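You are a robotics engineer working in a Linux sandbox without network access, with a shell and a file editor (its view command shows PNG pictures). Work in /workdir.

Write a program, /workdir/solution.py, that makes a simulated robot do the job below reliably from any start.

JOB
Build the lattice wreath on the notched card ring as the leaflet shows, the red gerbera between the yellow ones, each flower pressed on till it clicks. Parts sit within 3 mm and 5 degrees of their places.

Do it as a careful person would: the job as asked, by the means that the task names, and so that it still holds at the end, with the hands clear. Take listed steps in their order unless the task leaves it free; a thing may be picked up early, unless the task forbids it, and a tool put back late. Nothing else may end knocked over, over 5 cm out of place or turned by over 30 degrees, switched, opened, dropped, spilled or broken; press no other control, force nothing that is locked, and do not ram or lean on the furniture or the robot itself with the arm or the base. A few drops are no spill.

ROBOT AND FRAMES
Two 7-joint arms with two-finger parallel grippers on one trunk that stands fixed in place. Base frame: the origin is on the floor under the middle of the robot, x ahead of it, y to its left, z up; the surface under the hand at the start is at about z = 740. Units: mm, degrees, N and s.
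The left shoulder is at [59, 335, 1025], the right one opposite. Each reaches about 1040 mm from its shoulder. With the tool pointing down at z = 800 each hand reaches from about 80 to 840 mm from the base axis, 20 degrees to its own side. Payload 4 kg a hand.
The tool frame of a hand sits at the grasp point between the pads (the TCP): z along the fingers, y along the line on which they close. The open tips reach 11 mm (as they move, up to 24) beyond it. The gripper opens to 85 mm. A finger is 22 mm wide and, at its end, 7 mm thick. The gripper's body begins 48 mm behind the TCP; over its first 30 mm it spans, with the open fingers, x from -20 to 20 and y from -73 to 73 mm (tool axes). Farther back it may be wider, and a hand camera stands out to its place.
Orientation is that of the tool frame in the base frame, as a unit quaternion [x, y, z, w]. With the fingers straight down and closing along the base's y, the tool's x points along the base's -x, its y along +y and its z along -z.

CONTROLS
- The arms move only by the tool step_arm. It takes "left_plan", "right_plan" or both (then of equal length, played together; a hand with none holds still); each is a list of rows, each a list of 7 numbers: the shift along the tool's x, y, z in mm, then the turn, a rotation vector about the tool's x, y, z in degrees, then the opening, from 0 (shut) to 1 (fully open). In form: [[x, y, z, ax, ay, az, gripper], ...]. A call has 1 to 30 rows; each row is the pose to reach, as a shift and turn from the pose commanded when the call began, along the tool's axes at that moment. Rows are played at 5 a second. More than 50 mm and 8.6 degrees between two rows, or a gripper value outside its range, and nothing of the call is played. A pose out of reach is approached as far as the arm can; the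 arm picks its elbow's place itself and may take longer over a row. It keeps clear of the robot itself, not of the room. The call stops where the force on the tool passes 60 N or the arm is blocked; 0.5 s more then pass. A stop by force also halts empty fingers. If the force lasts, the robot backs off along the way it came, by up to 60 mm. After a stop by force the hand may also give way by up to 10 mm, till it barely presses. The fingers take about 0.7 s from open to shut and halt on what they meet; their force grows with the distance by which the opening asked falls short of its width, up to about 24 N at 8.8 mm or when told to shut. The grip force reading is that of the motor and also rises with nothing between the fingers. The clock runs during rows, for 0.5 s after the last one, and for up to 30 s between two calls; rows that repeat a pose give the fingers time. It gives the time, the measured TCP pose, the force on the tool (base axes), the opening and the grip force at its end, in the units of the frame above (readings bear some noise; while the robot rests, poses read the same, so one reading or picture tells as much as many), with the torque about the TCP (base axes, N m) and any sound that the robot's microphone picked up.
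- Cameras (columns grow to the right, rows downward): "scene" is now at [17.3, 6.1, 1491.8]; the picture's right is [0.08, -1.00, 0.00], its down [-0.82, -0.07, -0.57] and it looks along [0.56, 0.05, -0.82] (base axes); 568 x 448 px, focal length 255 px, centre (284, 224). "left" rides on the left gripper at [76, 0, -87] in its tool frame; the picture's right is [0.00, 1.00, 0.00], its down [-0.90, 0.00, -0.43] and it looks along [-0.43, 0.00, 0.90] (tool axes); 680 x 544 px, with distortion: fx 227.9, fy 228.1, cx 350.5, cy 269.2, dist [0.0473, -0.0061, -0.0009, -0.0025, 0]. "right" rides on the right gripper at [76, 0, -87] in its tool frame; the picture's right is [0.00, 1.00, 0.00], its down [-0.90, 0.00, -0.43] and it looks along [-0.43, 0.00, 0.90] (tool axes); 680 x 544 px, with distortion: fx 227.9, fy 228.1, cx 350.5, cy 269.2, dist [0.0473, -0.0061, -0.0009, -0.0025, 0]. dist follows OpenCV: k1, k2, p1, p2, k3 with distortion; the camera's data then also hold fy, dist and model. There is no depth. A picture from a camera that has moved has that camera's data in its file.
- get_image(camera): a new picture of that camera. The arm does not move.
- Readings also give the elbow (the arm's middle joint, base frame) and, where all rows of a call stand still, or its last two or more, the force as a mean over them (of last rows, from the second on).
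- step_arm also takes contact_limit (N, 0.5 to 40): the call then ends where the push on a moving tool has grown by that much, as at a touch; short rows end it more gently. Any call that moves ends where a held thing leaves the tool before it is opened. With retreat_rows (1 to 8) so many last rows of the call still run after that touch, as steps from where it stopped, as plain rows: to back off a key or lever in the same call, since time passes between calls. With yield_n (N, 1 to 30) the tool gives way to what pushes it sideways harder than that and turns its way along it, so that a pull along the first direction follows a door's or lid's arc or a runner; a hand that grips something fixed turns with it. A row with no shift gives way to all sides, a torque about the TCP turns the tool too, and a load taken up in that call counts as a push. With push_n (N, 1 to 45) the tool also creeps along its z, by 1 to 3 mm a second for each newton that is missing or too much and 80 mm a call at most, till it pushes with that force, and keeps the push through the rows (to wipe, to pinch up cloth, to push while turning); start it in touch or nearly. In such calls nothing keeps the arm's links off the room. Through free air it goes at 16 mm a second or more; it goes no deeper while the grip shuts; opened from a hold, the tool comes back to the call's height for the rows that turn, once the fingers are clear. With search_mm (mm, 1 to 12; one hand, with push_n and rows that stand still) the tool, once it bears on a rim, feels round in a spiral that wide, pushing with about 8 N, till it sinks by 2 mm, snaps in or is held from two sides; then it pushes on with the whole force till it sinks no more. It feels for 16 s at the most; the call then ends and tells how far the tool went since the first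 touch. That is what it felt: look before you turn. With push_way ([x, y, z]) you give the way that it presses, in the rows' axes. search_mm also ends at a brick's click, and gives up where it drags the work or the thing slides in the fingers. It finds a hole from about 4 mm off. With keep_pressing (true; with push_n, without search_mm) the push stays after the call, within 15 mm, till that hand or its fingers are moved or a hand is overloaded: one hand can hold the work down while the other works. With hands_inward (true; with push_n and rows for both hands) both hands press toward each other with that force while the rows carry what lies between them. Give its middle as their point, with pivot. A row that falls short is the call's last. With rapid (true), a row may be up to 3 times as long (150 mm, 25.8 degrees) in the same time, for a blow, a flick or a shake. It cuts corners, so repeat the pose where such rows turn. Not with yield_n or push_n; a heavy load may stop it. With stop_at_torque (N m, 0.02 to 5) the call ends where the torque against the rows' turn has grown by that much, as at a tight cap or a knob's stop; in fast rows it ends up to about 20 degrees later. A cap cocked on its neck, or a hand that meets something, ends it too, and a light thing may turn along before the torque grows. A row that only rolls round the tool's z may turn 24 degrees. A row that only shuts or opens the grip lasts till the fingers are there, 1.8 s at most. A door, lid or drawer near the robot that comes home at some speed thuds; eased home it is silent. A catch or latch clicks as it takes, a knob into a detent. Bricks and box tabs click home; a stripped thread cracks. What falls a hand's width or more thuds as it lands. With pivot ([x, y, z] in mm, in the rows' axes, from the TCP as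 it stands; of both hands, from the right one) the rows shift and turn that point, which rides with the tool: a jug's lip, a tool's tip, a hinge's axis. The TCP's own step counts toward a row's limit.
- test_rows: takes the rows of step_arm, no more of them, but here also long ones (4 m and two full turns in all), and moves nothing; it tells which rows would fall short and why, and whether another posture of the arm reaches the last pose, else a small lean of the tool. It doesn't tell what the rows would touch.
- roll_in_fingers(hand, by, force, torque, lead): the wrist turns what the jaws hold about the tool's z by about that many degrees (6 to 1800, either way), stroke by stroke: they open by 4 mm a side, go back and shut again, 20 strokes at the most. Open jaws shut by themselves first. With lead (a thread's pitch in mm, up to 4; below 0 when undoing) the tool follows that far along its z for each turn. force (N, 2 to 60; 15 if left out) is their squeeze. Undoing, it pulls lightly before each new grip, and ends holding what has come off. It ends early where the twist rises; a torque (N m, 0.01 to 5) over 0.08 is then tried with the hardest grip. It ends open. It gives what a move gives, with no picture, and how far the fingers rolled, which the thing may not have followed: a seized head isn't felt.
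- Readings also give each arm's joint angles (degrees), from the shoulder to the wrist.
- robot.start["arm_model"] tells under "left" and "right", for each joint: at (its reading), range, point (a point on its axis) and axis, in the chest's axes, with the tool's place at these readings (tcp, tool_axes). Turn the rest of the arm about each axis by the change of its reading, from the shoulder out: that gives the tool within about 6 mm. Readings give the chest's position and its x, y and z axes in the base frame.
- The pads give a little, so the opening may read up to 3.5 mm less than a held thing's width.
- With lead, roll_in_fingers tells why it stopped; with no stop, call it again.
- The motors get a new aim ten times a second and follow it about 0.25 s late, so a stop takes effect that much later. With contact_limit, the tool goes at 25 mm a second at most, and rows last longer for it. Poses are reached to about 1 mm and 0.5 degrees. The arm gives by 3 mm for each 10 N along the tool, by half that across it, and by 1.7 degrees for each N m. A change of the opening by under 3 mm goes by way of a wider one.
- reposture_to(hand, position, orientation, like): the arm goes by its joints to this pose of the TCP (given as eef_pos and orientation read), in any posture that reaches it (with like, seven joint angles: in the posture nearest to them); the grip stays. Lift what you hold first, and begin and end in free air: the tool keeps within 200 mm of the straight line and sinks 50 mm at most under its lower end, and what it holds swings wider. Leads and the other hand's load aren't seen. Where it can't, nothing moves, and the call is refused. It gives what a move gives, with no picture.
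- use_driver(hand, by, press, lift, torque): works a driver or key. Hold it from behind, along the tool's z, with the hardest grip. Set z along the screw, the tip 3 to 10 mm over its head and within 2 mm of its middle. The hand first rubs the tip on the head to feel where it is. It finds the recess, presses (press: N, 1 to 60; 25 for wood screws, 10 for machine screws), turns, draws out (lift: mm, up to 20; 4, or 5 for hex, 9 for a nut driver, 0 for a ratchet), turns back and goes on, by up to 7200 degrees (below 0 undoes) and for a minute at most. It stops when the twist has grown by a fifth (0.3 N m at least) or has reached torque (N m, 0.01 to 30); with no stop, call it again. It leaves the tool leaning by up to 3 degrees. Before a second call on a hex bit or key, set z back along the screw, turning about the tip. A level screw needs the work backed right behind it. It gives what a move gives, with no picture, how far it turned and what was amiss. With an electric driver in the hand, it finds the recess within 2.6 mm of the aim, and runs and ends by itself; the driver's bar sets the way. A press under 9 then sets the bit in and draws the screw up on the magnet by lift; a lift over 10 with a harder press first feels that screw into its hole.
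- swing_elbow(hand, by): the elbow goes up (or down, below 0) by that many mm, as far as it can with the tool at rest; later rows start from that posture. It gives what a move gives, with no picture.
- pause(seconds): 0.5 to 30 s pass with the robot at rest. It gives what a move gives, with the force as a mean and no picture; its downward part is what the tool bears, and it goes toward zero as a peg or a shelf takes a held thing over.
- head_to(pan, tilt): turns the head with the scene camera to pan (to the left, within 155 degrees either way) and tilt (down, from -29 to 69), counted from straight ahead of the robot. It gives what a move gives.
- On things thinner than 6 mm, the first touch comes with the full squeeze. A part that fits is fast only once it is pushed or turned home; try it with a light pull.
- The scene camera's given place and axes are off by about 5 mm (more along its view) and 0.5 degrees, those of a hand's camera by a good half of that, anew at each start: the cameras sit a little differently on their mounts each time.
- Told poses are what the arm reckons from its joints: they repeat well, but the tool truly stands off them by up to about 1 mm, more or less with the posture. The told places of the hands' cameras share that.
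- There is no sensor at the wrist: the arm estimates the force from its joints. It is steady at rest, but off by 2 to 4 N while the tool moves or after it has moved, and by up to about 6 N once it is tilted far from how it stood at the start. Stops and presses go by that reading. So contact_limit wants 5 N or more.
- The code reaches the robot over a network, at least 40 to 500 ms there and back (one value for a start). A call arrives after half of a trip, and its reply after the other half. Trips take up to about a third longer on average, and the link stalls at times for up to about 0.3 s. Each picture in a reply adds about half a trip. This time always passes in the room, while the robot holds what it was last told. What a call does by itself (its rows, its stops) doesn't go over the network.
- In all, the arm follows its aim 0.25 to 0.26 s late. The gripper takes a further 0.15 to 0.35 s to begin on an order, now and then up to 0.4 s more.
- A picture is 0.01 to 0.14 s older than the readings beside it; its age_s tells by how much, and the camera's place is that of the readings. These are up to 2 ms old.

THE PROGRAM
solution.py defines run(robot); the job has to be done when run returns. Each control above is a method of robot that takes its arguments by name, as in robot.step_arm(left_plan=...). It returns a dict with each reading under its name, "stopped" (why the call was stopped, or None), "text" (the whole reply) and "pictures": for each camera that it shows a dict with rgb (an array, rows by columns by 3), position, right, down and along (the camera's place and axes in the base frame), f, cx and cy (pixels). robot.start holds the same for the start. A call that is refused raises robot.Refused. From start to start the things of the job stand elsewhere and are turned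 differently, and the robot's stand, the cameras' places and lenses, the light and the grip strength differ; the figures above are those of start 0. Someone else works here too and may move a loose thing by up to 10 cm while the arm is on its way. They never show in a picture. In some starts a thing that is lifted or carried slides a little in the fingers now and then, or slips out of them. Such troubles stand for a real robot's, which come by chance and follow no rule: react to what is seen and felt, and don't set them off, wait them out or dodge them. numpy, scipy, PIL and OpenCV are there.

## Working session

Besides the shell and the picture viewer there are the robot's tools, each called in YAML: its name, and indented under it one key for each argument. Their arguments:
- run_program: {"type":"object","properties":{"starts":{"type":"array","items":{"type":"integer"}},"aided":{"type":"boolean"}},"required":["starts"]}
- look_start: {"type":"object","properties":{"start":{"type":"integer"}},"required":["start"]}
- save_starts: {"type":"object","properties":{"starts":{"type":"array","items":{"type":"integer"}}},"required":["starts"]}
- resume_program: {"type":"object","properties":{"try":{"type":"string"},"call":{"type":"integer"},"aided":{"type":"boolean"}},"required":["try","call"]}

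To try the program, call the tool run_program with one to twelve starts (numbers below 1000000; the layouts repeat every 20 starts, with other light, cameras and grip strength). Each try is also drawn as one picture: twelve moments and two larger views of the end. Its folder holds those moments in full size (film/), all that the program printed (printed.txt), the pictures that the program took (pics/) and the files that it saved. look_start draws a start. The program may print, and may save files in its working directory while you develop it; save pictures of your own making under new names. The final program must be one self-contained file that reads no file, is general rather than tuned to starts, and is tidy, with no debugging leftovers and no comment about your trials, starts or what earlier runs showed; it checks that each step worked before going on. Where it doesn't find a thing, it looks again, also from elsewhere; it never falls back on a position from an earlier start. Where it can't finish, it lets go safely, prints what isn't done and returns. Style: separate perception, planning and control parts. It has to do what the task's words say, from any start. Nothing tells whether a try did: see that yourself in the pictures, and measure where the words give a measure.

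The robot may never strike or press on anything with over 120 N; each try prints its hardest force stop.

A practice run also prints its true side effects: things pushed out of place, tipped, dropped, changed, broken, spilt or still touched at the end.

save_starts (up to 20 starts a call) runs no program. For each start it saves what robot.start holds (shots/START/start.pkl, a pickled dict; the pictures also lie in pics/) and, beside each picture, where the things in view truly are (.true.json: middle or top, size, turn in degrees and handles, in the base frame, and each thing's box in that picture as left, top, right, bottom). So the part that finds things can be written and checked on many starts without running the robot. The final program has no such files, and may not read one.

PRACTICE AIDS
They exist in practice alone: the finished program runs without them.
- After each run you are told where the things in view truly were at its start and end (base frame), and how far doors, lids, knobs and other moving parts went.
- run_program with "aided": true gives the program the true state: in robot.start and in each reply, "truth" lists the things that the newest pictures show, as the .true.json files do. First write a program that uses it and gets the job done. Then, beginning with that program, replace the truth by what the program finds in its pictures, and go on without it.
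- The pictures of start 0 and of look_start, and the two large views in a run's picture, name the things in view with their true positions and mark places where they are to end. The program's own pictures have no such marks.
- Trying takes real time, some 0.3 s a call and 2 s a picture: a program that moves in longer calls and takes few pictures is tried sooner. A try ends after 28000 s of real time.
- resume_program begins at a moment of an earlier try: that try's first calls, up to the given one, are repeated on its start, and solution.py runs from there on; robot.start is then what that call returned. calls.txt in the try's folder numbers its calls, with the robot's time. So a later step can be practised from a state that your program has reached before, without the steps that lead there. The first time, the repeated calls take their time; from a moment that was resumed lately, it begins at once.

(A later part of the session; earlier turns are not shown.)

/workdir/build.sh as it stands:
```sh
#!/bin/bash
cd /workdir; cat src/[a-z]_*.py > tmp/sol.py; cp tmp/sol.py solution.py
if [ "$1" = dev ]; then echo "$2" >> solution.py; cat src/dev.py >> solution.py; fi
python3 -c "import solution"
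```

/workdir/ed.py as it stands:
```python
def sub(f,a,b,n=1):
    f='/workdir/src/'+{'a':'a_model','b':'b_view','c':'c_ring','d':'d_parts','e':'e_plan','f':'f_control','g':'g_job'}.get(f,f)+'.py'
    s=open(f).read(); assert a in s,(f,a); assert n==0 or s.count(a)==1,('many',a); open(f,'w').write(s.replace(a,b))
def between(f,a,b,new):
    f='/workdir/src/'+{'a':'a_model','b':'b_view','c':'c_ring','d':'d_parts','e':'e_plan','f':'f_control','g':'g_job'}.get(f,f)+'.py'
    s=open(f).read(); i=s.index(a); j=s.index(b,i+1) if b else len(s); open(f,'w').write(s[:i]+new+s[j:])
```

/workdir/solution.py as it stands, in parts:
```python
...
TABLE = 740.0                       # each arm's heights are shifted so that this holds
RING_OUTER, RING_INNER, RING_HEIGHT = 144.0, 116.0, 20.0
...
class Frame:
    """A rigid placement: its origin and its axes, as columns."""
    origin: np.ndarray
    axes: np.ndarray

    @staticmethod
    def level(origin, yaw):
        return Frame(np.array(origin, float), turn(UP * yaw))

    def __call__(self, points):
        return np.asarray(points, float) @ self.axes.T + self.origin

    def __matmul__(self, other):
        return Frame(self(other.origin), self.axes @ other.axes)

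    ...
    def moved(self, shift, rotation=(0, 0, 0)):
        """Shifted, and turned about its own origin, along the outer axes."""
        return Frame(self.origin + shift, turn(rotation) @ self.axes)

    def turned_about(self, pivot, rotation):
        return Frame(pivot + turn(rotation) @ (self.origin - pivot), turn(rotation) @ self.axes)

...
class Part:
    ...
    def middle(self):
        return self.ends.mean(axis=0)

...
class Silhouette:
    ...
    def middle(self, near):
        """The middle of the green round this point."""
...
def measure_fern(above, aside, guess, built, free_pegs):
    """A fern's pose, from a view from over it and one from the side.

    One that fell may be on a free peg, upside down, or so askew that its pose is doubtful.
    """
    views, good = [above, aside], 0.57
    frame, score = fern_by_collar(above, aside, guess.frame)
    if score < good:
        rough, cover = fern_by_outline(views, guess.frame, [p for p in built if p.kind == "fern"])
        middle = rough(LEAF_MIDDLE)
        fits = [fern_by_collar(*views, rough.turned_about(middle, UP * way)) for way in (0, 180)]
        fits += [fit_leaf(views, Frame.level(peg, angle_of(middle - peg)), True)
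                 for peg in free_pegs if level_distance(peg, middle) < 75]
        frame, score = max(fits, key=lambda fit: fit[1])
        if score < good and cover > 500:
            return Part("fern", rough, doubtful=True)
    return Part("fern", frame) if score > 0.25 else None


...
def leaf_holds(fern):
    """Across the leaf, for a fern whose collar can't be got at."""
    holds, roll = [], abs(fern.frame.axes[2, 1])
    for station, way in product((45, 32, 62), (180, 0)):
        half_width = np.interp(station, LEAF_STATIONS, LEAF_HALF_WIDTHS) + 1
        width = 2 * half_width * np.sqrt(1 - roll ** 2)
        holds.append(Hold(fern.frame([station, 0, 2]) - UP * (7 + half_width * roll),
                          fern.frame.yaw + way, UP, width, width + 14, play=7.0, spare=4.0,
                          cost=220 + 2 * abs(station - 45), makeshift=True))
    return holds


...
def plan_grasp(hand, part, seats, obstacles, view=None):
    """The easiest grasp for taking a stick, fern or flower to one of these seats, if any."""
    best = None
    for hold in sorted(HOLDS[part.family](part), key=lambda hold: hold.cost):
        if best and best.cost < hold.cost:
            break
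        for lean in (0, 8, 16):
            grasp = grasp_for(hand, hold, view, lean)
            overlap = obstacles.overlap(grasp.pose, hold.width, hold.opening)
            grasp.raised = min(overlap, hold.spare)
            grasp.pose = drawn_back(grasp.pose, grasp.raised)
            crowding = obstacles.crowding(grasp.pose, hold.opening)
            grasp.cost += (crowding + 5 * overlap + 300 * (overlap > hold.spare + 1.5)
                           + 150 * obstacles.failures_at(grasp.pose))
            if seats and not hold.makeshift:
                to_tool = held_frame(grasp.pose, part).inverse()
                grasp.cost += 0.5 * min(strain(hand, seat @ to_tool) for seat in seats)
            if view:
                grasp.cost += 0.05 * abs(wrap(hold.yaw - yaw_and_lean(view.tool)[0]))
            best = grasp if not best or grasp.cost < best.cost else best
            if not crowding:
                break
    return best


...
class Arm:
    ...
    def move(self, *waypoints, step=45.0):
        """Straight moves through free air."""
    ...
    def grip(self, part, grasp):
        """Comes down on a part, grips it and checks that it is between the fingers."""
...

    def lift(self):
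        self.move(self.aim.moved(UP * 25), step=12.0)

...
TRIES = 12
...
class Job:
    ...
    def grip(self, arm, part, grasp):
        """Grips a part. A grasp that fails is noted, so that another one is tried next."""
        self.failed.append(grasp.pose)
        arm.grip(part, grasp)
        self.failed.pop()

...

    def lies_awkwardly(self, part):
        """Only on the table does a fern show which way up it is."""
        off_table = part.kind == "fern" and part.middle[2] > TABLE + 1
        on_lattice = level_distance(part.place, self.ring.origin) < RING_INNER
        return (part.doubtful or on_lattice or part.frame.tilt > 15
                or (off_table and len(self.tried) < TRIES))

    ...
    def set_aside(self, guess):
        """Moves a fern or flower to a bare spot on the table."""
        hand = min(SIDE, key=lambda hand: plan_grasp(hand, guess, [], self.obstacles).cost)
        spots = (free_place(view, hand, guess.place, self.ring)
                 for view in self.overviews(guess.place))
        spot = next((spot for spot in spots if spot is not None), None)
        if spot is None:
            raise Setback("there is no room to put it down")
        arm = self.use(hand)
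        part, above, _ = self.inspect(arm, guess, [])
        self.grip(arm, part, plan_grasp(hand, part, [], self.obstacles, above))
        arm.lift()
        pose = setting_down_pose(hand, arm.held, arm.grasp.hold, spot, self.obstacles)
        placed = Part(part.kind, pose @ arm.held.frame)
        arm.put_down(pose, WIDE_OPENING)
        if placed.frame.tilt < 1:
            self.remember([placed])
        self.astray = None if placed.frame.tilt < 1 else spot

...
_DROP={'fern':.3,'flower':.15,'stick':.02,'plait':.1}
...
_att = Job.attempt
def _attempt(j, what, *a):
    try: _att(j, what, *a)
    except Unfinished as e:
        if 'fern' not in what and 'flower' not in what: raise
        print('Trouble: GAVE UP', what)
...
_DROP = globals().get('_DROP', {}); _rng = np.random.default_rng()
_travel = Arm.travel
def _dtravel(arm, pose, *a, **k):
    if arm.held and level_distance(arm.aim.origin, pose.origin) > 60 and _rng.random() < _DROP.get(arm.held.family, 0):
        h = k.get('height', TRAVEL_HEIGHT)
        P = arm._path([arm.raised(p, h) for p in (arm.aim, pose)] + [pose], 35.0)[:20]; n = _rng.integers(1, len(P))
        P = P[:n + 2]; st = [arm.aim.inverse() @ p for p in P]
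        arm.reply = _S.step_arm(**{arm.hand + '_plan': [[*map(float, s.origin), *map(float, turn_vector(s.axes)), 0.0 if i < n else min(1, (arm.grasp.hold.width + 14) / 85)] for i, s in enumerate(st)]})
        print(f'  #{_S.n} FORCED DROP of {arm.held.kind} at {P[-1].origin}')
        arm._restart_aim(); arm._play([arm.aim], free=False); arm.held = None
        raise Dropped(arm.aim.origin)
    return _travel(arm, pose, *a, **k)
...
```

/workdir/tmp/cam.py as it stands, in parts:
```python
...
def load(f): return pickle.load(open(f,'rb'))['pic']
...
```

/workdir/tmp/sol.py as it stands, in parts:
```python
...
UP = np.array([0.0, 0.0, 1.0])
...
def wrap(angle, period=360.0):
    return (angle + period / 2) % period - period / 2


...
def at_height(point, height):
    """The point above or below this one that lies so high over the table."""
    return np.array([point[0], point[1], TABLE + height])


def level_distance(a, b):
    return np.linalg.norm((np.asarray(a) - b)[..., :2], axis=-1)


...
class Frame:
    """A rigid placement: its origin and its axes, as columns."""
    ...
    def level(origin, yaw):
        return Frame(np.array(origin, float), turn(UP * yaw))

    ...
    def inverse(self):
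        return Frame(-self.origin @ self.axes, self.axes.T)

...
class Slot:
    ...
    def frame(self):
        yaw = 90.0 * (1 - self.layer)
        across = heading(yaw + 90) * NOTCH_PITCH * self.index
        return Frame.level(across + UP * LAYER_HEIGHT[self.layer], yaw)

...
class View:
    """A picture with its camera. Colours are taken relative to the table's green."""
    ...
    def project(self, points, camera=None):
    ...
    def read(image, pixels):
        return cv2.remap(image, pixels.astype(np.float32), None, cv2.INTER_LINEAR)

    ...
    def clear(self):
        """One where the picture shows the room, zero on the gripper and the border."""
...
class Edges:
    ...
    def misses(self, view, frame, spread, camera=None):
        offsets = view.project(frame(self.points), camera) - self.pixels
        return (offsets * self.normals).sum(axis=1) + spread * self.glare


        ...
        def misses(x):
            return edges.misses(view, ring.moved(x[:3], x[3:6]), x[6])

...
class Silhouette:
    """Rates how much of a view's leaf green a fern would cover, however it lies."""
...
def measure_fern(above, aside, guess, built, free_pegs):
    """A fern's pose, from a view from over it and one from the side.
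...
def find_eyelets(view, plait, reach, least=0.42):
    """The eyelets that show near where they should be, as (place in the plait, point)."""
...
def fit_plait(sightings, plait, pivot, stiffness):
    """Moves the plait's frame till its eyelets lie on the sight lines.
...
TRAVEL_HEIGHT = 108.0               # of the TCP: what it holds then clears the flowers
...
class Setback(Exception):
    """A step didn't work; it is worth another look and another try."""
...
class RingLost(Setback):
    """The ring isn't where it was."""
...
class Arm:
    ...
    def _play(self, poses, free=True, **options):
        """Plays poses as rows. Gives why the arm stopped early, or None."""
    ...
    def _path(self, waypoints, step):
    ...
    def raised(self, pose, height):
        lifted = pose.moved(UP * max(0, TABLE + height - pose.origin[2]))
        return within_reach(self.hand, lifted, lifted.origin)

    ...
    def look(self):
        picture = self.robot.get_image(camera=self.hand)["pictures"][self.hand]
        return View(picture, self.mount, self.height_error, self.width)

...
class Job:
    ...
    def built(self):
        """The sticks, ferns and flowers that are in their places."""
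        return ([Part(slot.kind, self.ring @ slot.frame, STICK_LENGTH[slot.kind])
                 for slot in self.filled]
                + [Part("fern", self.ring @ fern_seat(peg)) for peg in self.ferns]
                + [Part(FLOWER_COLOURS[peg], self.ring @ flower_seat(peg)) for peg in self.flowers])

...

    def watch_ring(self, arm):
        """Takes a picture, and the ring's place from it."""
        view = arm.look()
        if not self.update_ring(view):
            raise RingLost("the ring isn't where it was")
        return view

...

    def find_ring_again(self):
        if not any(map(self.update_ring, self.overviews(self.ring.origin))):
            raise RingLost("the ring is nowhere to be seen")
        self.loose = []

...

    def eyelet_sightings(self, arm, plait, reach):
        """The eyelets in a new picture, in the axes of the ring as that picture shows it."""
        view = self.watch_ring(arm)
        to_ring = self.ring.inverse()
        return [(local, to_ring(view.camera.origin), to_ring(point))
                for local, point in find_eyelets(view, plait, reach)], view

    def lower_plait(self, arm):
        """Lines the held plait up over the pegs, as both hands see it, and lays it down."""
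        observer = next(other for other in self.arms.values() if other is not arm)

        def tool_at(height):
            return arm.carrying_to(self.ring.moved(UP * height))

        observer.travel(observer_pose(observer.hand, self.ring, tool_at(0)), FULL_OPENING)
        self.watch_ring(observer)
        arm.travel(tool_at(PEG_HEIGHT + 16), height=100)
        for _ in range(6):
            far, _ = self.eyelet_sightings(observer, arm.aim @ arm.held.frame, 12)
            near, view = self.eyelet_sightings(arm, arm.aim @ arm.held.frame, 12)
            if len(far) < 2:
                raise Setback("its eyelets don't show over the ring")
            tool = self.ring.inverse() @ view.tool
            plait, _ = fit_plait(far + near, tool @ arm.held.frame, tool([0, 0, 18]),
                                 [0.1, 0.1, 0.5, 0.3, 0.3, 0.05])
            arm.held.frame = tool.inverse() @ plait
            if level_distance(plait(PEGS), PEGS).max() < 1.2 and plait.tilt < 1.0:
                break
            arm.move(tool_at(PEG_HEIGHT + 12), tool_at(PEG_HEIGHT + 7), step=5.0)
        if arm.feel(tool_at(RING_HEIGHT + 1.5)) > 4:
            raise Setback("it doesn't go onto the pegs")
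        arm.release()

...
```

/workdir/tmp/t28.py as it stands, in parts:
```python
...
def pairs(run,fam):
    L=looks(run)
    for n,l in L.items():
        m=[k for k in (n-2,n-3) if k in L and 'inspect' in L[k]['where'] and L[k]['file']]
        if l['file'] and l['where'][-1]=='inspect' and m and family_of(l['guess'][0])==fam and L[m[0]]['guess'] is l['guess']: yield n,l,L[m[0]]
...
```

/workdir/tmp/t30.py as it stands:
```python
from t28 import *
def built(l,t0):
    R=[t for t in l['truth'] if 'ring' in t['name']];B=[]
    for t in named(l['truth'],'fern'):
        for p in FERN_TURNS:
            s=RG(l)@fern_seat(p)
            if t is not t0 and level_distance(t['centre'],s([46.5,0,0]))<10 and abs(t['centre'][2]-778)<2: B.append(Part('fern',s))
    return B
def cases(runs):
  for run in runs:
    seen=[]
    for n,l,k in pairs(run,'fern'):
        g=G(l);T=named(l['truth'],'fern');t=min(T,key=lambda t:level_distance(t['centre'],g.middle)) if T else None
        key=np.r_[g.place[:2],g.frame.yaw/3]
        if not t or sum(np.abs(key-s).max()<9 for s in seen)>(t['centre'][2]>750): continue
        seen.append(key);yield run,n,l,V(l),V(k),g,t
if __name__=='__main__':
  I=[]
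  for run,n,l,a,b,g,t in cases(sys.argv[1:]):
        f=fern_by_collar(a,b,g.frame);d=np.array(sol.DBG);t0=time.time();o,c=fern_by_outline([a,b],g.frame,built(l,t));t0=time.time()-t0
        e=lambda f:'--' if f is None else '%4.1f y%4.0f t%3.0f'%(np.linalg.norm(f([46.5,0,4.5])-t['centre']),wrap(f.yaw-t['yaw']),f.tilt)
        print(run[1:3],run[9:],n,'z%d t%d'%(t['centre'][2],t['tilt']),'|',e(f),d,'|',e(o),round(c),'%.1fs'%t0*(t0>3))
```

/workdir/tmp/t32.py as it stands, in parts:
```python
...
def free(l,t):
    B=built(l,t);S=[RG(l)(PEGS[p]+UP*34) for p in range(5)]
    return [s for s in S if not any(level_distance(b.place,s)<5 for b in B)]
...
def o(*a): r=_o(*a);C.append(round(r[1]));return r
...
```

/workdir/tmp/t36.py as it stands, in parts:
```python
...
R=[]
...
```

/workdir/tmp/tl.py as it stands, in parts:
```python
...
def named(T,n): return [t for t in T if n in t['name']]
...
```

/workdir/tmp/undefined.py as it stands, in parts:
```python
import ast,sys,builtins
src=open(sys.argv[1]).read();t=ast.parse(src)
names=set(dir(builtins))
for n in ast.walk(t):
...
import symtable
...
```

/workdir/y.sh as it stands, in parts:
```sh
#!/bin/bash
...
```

```bash
cd /workdir; cat > tmp/e1.py <<'EOF'
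import sys; sys.path.insert(0,'/workdir')
from ed import *
between('g', "    def watch_ring(self, arm):", "    def find_ring_again(self):", '''    def watch_ring(self, arm, locate=locate_ring):
        """Takes a picture, and the ring's place from it."""
        view = arm.look()
        if not self.update_ring(view, locate):
            raise RingLost("the ring isn't where it was")
        return view

    def update_ring(self, view, locate=locate_ring):
        fit = locate(view, self.ring, self.filled)
        if fit:
            self.ring = Frame.level(at_height(fit[0](UP * 15), 0), fit[0].yaw)
        return bool(fit)

''')
between('g', "    def eyelet_sightings(self", "    def lower_plait(self", '''    def eyelet_sightings(self, arm, plait):
        """The eyelets in a new picture, in the axes of the ring as that picture shows it.

        The hand that holds the plait sees too little of the lattice to tell its cells apart.
        """
        view = self.watch_ring(arm, fit_ring if arm.held else locate_ring)
        to_ring = self.ring.inverse()
        return [(local, to_ring(view.camera.origin), to_ring(point))
                for local, point in find_eyelets(view, plait, 12)], view

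''')
sub('g', "arm.aim @ arm.held.frame, 12)", "arm.aim @ arm.held.frame)", 0)
sub('g', '''            plait, _ = fit_plait(far + near, tool @ arm.held.frame, tool([0, 0, 18]),
                                 [0.1, 0.1, 0.5, 0.3, 0.3, 0.05])
''', '''            plait, misses = fit_plait(far + near, tool @ arm.held.frame, tool([0, 0, 18]),
                                      [0.1, 0.1, 0.5, 0.3, 0.3, 0.05])
            if misses.max() > 4:
                raise Setback("the views of its eyelets don't agree")
''')
EOF
python3 tmp/e1.py; grep -h "align n" runs/0{14,15,25}_*/printed.txt | awk '{print $NF}' | sort -n | tail -5 | tr '\n' ' '; cat tmp/t32.py; grep -n "def descend" -A8 src/*.py | cut -d- -f3-
```

```text
0.48 0.49 0.58 0.75 10.13 from t30 import *
def free(l,t):
    B=built(l,t);S=[RG(l)(PEGS[p]+UP*34) for p in range(5)]
    return [s for s in S if not any(level_distance(b.place,s)<5 for b in B)]
_mh=sol.leaf_height;H=[]
def mh(*a): H.append(_mh(*a));return H[-1]
sol.leaf_height=mh
_o=sol.fern_by_outline;C=[]
def o(*a): r=_o(*a);C.append(round(r[1]));return r
sol.fern_by_outline=o
if __name__=='__main__':
  HH=[]
  for run,n,l,a,b,g,t in cases(sys.argv[1:]):
    H.clear();C.clear();t0=time.time();p=measure_fern(a,b,g,built(l,t),free(l,t));t0=time.time()-t0
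    if p: t=min(named(l['truth'],'fern'),key=lambda t:level_distance(t['centre'],p.middle))
    err=p and np.linalg.norm(p.frame([46.5,0,4.5])-t['centre'])
    if p and not C and err<3 and t['tilt']<20 and p.frame.tilt<20: HH+=[round(2*H[0]-H[1])] if H else [];continue
    print(run[1:3],run[9:],n,'z%d t%d'%(t['centre'][2],t['tilt']),'d%d|'%level_distance(t['centre'],g.middle),p and '%.1f y%.0f t%.0f'%(err,wrap(p.frame.yaw-t['yaw']),p.frame.tilt),'DOUBT'*bool(p and p.doubtful),H and float(H[0]),C,'%.0fs'%t0*(t0>4))
  print(np.unique(HH,return_counts=True))
src/b_view.py:36:def descend(cost, starts, stride, precision):
    """Minimises a rough cost from each of these starts; the best result has x and fun."""
    corners = stride * np.vstack([np.zeros(len(starts[0])), np.eye(len(starts[0]))])
    results = [minimize(cost, start, method="Nelder-Mead",
                        options=dict(initial_simplex=start + corners, xatol=precision, fatol=0.01))
               for start in starts]
    return min(results, key=lambda result: result.fun)
```

```bash
cd /workdir; cat tmp/t30.py | head -30; cat > tmp/t43.py <<'EOF'
"""hard fern cases (tilted or raised) -> cache list"""
from t32 import *
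out=[]
for run in sys.argv[1:]:
    last=None
    for n,l,k in pairs(run,'fern'):
        g=G(l);T=named(l['truth'],'fern')
        if not T: continue
        t=min([t for t in T if abs(t['centre'][2]-778)>1 or t['tilt']>3] or T,key=lambda t:level_distance(t['centre'],g.middle))
        if t['tilt']>14 and t['tilt']<160 and level_distance(t['centre'],g.middle)<60: out.append((run,n,l,k,t))
pickle.dump(out,open('hard.pkl','wb'));print(len(out))
import collections;print(collections.Counter(o[0] for o in out))
EOF
cd tmp; export OMP_NUM_THREADS=1; python3 t43.py $(ls -d ../runs/{015,025}_*/log.pkl | cut -d/ -f3) 2>&1 | tail -3
```

```text
from t28 import *
def built(l,t0):
    R=[t for t in l['truth'] if 'ring' in t['name']];B=[]
    for t in named(l['truth'],'fern'):
        for p in FERN_TURNS:
            s=RG(l)@fern_seat(p)
            if t is not t0 and level_distance(t['centre'],s([46.5,0,0]))<10 and abs(t['centre'][2]-778)<2: B.append(Part('fern',s))
    return B
def cases(runs):
  for run in runs:
    seen=[]
    for n,l,k in pairs(run,'fern'):
        g=G(l);T=named(l['truth'],'fern');t=min(T,key=lambda t:level_distance(t['centre'],g.middle)) if T else None
        key=np.r_[g.place[:2],g.frame.yaw/3]
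        if not t or sum(np.abs(key-s).max()<9 for s in seen)>(t['centre'][2]>750): continue
        seen.append(key);yield run,n,l,V(l),V(k),g,t
if __name__=='__main__':
  I=[]
  for run,n,l,a,b,g,t in cases(sys.argv[1:]):
        f=fern_by_collar(a,b,g.frame);d=np.array(sol.DBG);t0=time.time();o,c=fern_by_outline([a,b],g.frame,built(l,t));t0=time.time()-t0
        e=lambda f:'--' if f is None else '%4.1f y%4.0f t%3.0f'%(np.linalg.norm(f([46.5,0,4.5])-t['centre']),wrap(f.yaw-t['yaw']),f.tilt)
        print(run[1:3],run[9:],n,'z%d t%d'%(t['centre'][2],t['tilt']),'|',e(f),d,'|',e(o),round(c),'%.1fs'%t0*(t0>3))
105
Counter({'025_start1039': 40, '025_start1014': 20, '015_start38': 17, '015_start34': 14, '015_start32': 10, '025_start1013': 4})
```

```bash
cd /workdir/tmp; export OMP_NUM_THREADS=1; cat > t44.py <<'EOF'
from t32 import *
import collections
O=pickle.load(open('hard.pkl','rb'))
_cov=Silhouette.cover
def cov(self, frame):
    pixels = self.view.project(frame(self.POINTS))[None]
    s=View.read(self.spots, pixels[:, :1])[0, 0]
    return _cov(self,frame)-s+max(0,s)
cnt=collections.Counter()
for run,n,l,k,t in O[int(sys.argv[1])::int(sys.argv[2])]:
    a,b,g=V(l),V(k),G(l);R=[];bad=False
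    for i,c in enumerate((_cov,cov)):
        Silhouette.cover=c;C.clear();p=measure_fern(a,b,g,built(l,t),free(l,t))
        ok=p and abs(wrap(p.frame.yaw-t['yaw']))<15 and np.linalg.norm(p.frame([46.5,0,4.5])-t['centre'])<9;bad|=not ok;cnt[i,bool(ok),bool(p and p.doubtful)]+=1
        R.append(p and '%.1f y%.0f t%.0f up%.0f %s %s'%(np.linalg.norm(p.frame([46.5,0,4.5])-t['centre']),wrap(p.frame.yaw-t['yaw']),p.frame.tilt,np.degrees(np.arcsin(p.frame.axes[2,0])),'D'*p.doubtful,C))
        if not C: cnt[1,bool(ok),False]+=1;break
    if bad: print(run[1:3],run[9:],n,'z%d t%d'%(t['centre'][2],t['tilt']),R,flush=True)
print(cnt)
EOF
timeout 570 python3 t44.py 0 1 2>&1 | cut -c1-170 | tail -40
```

```text
15 32 383 z759 t90 [None, None]
15 32 395 z759 t90 [None, None]
15 32 423 z759 t90 [None, None]
15 32 435 z759 t90 [None, None]
15 32 447 z759 t90 [None, None]
15 32 459 z759 t90 [None, None]
15 34 396 z766 t26 ['6.0 y-178 t21 up-16 D [1572]', '4.2 y2 t23 up18 D [1590]']
15 34 408 z766 t26 ['6.4 y-178 t21 up-16 D [1588]', '5.0 y3 t24 up18 D [1596]']
15 34 448 z766 t26 ['6.1 y-178 t21 up-16 D [1583]', '4.4 y2 t24 up20 D [1596]']
15 34 460 z766 t26 ['6.3 y-177 t21 up-16 D [1581]', '7.4 y3 t20 up16 D [1590]']
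15 34 466 z766 t26 ['4.7 y178 t21 up-19 D [1142]', '5.5 y-1 t19 up17 D [1179]']
15 34 472 z766 t26 ['6.3 y-178 t21 up-17 D [1581]', '6.3 y3 t21 up16 D [1587]']
15 38 554 z766 t133 ['6.7 y-2 t48 up5 D [585]', '10.2 y-3 t52 up4 D [619]']
15 38 587 z760 t152 [None, '7.0 y-7 t3 up3  [376]']
15 38 599 z760 t152 ['15.4 y-12 t66 up-4 D [570]', '24.7 y-12 t69 up8 D [629]']
15 38 605 z760 t152 [None, None]
15 38 620 z760 t152 ['42.5 y15 t2 up2  []']
15 38 631 z760 t152 ['23.6 y7 t71 up20 D [825]', '23.2 y5 t71 up13 D [795]']
15 38 656 z760 t152 ['14.1 y-0 t11 up2 D [794]', '23.2 y-10 t39 up-15 D [788]']
15 38 669 z760 t152 ['18.8 y-1 t48 up-0 D [762]', '19.0 y-1 t47 up-1 D [786]']
15 38 694 z760 t152 ['15.3 y-5 t40 up-3 D [987]', '18.6 y-6 t44 up-9 D [923]']
25 1014 439 z766 t27 ['3.9 y-178 t26 up-25 D [1407]', '4.0 y-178 t26 up-25 D [1407]']
25 1014 447 z766 t27 ['4.4 y-179 t24 up-20 D [1609]', '4.7 y-179 t25 up-21 D [1609]']
25 1014 459 z765 t25 ['6.6 y-178 t24 up-24 D [1525]', '7.0 y1 t23 up23 D [1527]']
25 1014 467 z765 t25 ['4.2 y-179 t24 up-20 D [1536]', '4.1 y-179 t23 up-20 D [1536]']
25 1014 488 z765 t24 ['6.0 y-174 t15 up-15 D [1252]', '5.6 y-174 t16 up-15 D [1258]']
25 1039 270 z775 t37 ['9.1 y-5 t28 up29  []']
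25 1039 538 z764 t23 ['6.7 y179 t16 up-16 D [1005]', '5.8 y1 t15 up15 D [1061]']
25 1039 545 z764 t23 ['1.8 y176 t18 up-18 D [1446]', '4.7 y177 t18 up-18 D [1448]']
25 1039 660 z763 t22 ['2.5 y176 t18 up-18 D [1355]', '2.9 y-4 t15 up15 D [1383]']
25 1039 699 z764 t24 ['5.8 y-180 t18 up-16 D [1230]', '5.2 y3 t20 up13 D [1299]']
25 1039 714 z764 t24 ['3.6 y-1 t22 up21 D [936]', '9.3 y-4 t35 up11 D [960]']
25 1039 720 z764 t24 ['3.2 y-1 t24 up22 D [953]', '9.9 y-3 t37 up12 D [992]']
25 1039 845 z764 t24 ['42.6 y5 t74 up70 D [3818]', '46.1 y3 t88 up88 D [3931]']
25 1039 915 z764 t24 ['10.6 y2 t18 up9 D [1279]', '13.7 y5 t13 up-2 D [1266]']
25 1039 931 z764 t24 ['21.9 y-17 t0 up0  [1062]', '22.0 y-18 t0 up0  [1078]']
25 1039 939 z764 t24 ['40.3 y14 t59 up48 D [3998]', '37.0 y0 t50 up44 D [3151]']
25 1039 945 z764 t24 ['5.7 y179 t24 up-20 D [757]', '3.0 y0 t23 up19 D [798]']
25 1039 959 z764 t24 ['6.4 y-0 t18 up18 D [893]', '10.0 y1 t14 up14 D [938]']
Counter({(1, True, True): 42, (0, True, True): 35, (1, True, False): 32, (0, True, False): 31, (0, False, True): 24, (1, False, True): 17, (0, False, False): 15, (1, Fals
```

```bash
cd /workdir; cat > tmp/e1.py <<'EOF'
import sys; sys.path.insert(0,'/workdir')
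from ed import *
sub('d', '''        if score < good and cover > 500:
''', '''        if score < good and cover > 500:
            if rough.axes[2, 0] < -0.17:    # a collar that doesn't show is at the lower end
                rough = rough.turned_about(middle, rough.axes[:, 2] * 180)
''')
sub('e', '''    for station, way in product((45, 32, 62), (180, 0)):''', '''    for station, way, tighter in product(range(27, 73, 9), (180, 0), (0, 7)):''')
sub('e', '''fern.frame.yaw + way, UP, width, width + 14, play=7.0, spare=4.0,
                          cost=220 + 2 * abs(station - 45), makeshift=True))''', '''fern.frame.yaw + way, UP, width, width + 14 - tighter, play=7.0,
                          spare=5.0, cost=220 + 2 * abs(station - 45) + 6 * tighter,
                          makeshift=True))''')
sub('e', '''            grasp.cost += (crowding + 5 * overlap + 300 * (overlap > hold.spare + 1.5)
''', '''            grasp.cost += (crowding + 5 * overlap + 150 * np.sqrt(max(0, overlap - hold.spare - 1))
''')
sub('f', '''    def lift(self):
''', '''    def draw_out(self):
        """Draws the held fern along its leaf, in case its collar is caught under a stick."""
        self.move(self.aim.moved((self.aim @ self.held.frame).axes[:, 0] * 14), step=5.0)

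    def lift(self):
''')
sub('g', '''        self.grip(arm, part, plan_grasp(hand, part, [], self.obstacles, above))
''', '''        self.grip(arm, part, plan_grasp(hand, part, [], self.obstacles, above))
        if part.kind == "fern" and self.on_lattice(part) and part.frame.axes[2, 0] > 0.2:
            arm.draw_out()
''')
between('g', "    def lies_awkwardly(self", "    @staticmethod\n    def locate_held", '''    def on_lattice(self, part):
        return level_distance(part.place, self.ring.origin) < RING_INNER

    def lies_awkwardly(self, part):
        """Only on the table does a fern show which way up it is."""
        off_table = part.kind == "fern" and part.middle[2] > TABLE + 1
        return (part.doubtful or self.on_lattice(part) or part.frame.tilt > 15
                or (off_table and len(self.tried) < TRIES))

''')
EOF
python3 tmp/e1.py; ./build.sh; ls runs | grep -E "^01[6-9]" | tr '\n' ' '; ls tmp/*.py | tr '\n' ' '; tail -40 runs/$(ls runs | grep -E "^016" | head -1)/solution.py | cut -c1-160
```

```text
016_start1 016_start2 016_start4 016_start5 016_start6 016_start7 017_start2 017_start4 017_start5 017_start6 018_start2 018_start4 018_start5 018_start6 019_start2 tmp/cam.py tmp/e1.py tmp/e2.py tmp/e3.py tmp/e4.py tmp/ends.py tmp/mock.py tmp/post.py tmp/ringfit.py tmp/slips.py tmp/sol.py tmp/solution_020.py tmp/t.py tmp/t1.py tmp/t10.py tmp/t11.py tmp/t12.py tmp/t13.py tmp/t14.py tmp/t15.py tmp/t16.py tmp/t17.py tmp/t18.py tmp/t19.py tmp/t2.py tmp/t20.py tmp/t21.py tmp/t22.py tmp/t23.py tmp/t24.py tmp/t25.py tmp/t26.py tmp/t27.py tmp/t28.py tmp/t29.py tmp/t3.py tmp/t30.py tmp/t31.py tmp/t32.py tmp/t33.py tmp/t34.py tmp/t35.py tmp/t36.py tmp/t37.py tmp/t4.py tmp/t40.py tmp/t41.py tmp/t42.py tmp/t43.py tmp/t44.py tmp/t5.py tmp/t6.py tmp/t7.py tmp/t8.py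 tmp/t9.py tmp/tl.py tmp/undefined.py     r = _fl(v, f, free)
    if _tb.extract_stack()[-2].name == 'straighten_fern': print(f'  #{_S.n} leaf off {wrap(r[0].yaw - f.yaw):.1f} match {r[1]:.2f} seat yaw {f.yaw:.1f}', _true(
    return r
if globals().get('_EXP'):
    _P = [False]; _mf = measure_fern; _ch = collar_holds
    def measure_fern(*a):
        p = _mf(*a)
        if p and _P[0]: p.frame = p.frame @ Frame(UP * COLLAR_HEIGHT, turn([180, 0, 0]))
        return p
    def _build(j):
        global collar_holds
        j.attempt('look', j.look_round)
        for h in SIDE: j.attempt('setup', j.set_up, h)
        def aside(pretend):
            arm, g = j.choose('fern', []); _P[0] = pretend
            try: j.set_aside(g)
            finally: _P[0] = False
            j._a = j.astray
        def fetch():
            if j._a is not None: j.astray, j._a = j._a, None
            j.fetch_for_peg('fern', map(fern_seat, FERN_TURNS)); j.recover()
        for k in range(2):
            j.attempt('fern flip', aside, True); j.attempt('fern back', fetch)
        collar_holds = lambda f: []
        j.attempt('fern by leaf', aside, False)
        collar_holds = _ch
        def wrist():
            arm = j.use('right'); arm.travel(tool_pose([500, -350, 990], -170))
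            arm.move(tool_pose([560, -350, 900], -170, np.array([0, -80., 0])))
            print('joints', arm.joints); arm.move(tool_pose([500, -350, 990], -100)); print('joints', arm.joints)
            arm.restore_wrist(); print('joints', arm.joints, arm.aim.origin)
        j.attempt('fern wrist', wrist)
    Job.build = _build
def run(robot):
    global _S
    _S = _Spy(robot)
    try: _run(_S)
    except Exception: print(_tb.format_exc())
    _pk.dump(_LOG, open('log.pkl', 'wb'))
    print(' ' * 3000)
```

```bash
cd /workdir
cat > tmp/e1.py <<'EOF'
import sys; sys.path.insert(0,'/workdir')
from ed import *
sub('dev', '''    if arm.held and level_distance(arm.aim.origin, pose.origin) > 60 and _rng.random() < _DROP.get(arm.held.family, 0):
        h = k.get('height', TRAVEL_HEIGHT)
        P = arm._path([arm.raised(p, h) for p in (arm.aim, pose)] + [pose], 35.0)[:20]; n = _rng.integers(1, len(P))
''', '''    n = None
    if arm.held and level_distance(arm.aim.origin, pose.origin) > 60:
        h = k.get('height', TRAVEL_HEIGHT)
        P = arm._path([arm.raised(p, h) for p in (arm.aim, pose)] + [pose], 35.0)
        if _rng.random() < _DROP.get(arm.held.family, 0): n = _rng.integers(1, len(P))
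        key = len(_J.ferns), len(_J.flowers)
        if _WREATH.get(arm.held.family, 0) > _DONE.get(key, 0) and _tb.extract_stack()[-2].name == 'push_onto_peg':
            near = [i for i, p in enumerate(P) if i and level_distance(p.origin, _J.ring.origin) < 160 and level_distance(p.origin, pose.origin) > 25]
            if near: n = _rng.choice(near); _DONE[key] = _DONE.get(key, 0) + 1
    if n is not None:
        if n > 15: arm._play(P[:n - 6] + [P[n - 7]]); P = P[n - 6:]; n = 6
''')
sub('dev', "_travel = Arm.travel\n", "_travel = Arm.travel; _WREATH = globals().get('_WREATH', {}); _DONE = {}\n")
sub('dev', "if 'fern' not in what and 'flower' not in what: raise", "if _WREATH or 'fern' not in what and 'flower' not in what: raise")
sub('dev', "def _attempt(j, what, *a):\n", "def _attempt(j, what, *a):\n    if _WREATH and 'flower' in what and 'flower' not in _WREATH: return\n")
EOF
python3 tmp/e1.py; ./build.sh dev "_WREATH={'fern':2}; TRIES=16"; python3 tmp/undefined.py tmp/sol.py | head; cd tmp; export OMP_NUM_THREADS=1; timeout 300 python3 mock.py 014_start21 30 2>&1 | tail -2 | cut -c1-200; grep -n "TRIES *=" ../solution.py
```

```text
unused globals ['Slot', 'run']
unused methods []
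long lines []
  #53 PUT DOWN long at [ 483.59 -232.02  777.  ] lean [ 0. -0.  0.]
limit
2075:TRIES = 12
2605:_WREATH={'fern':2}; TRIES=16
```

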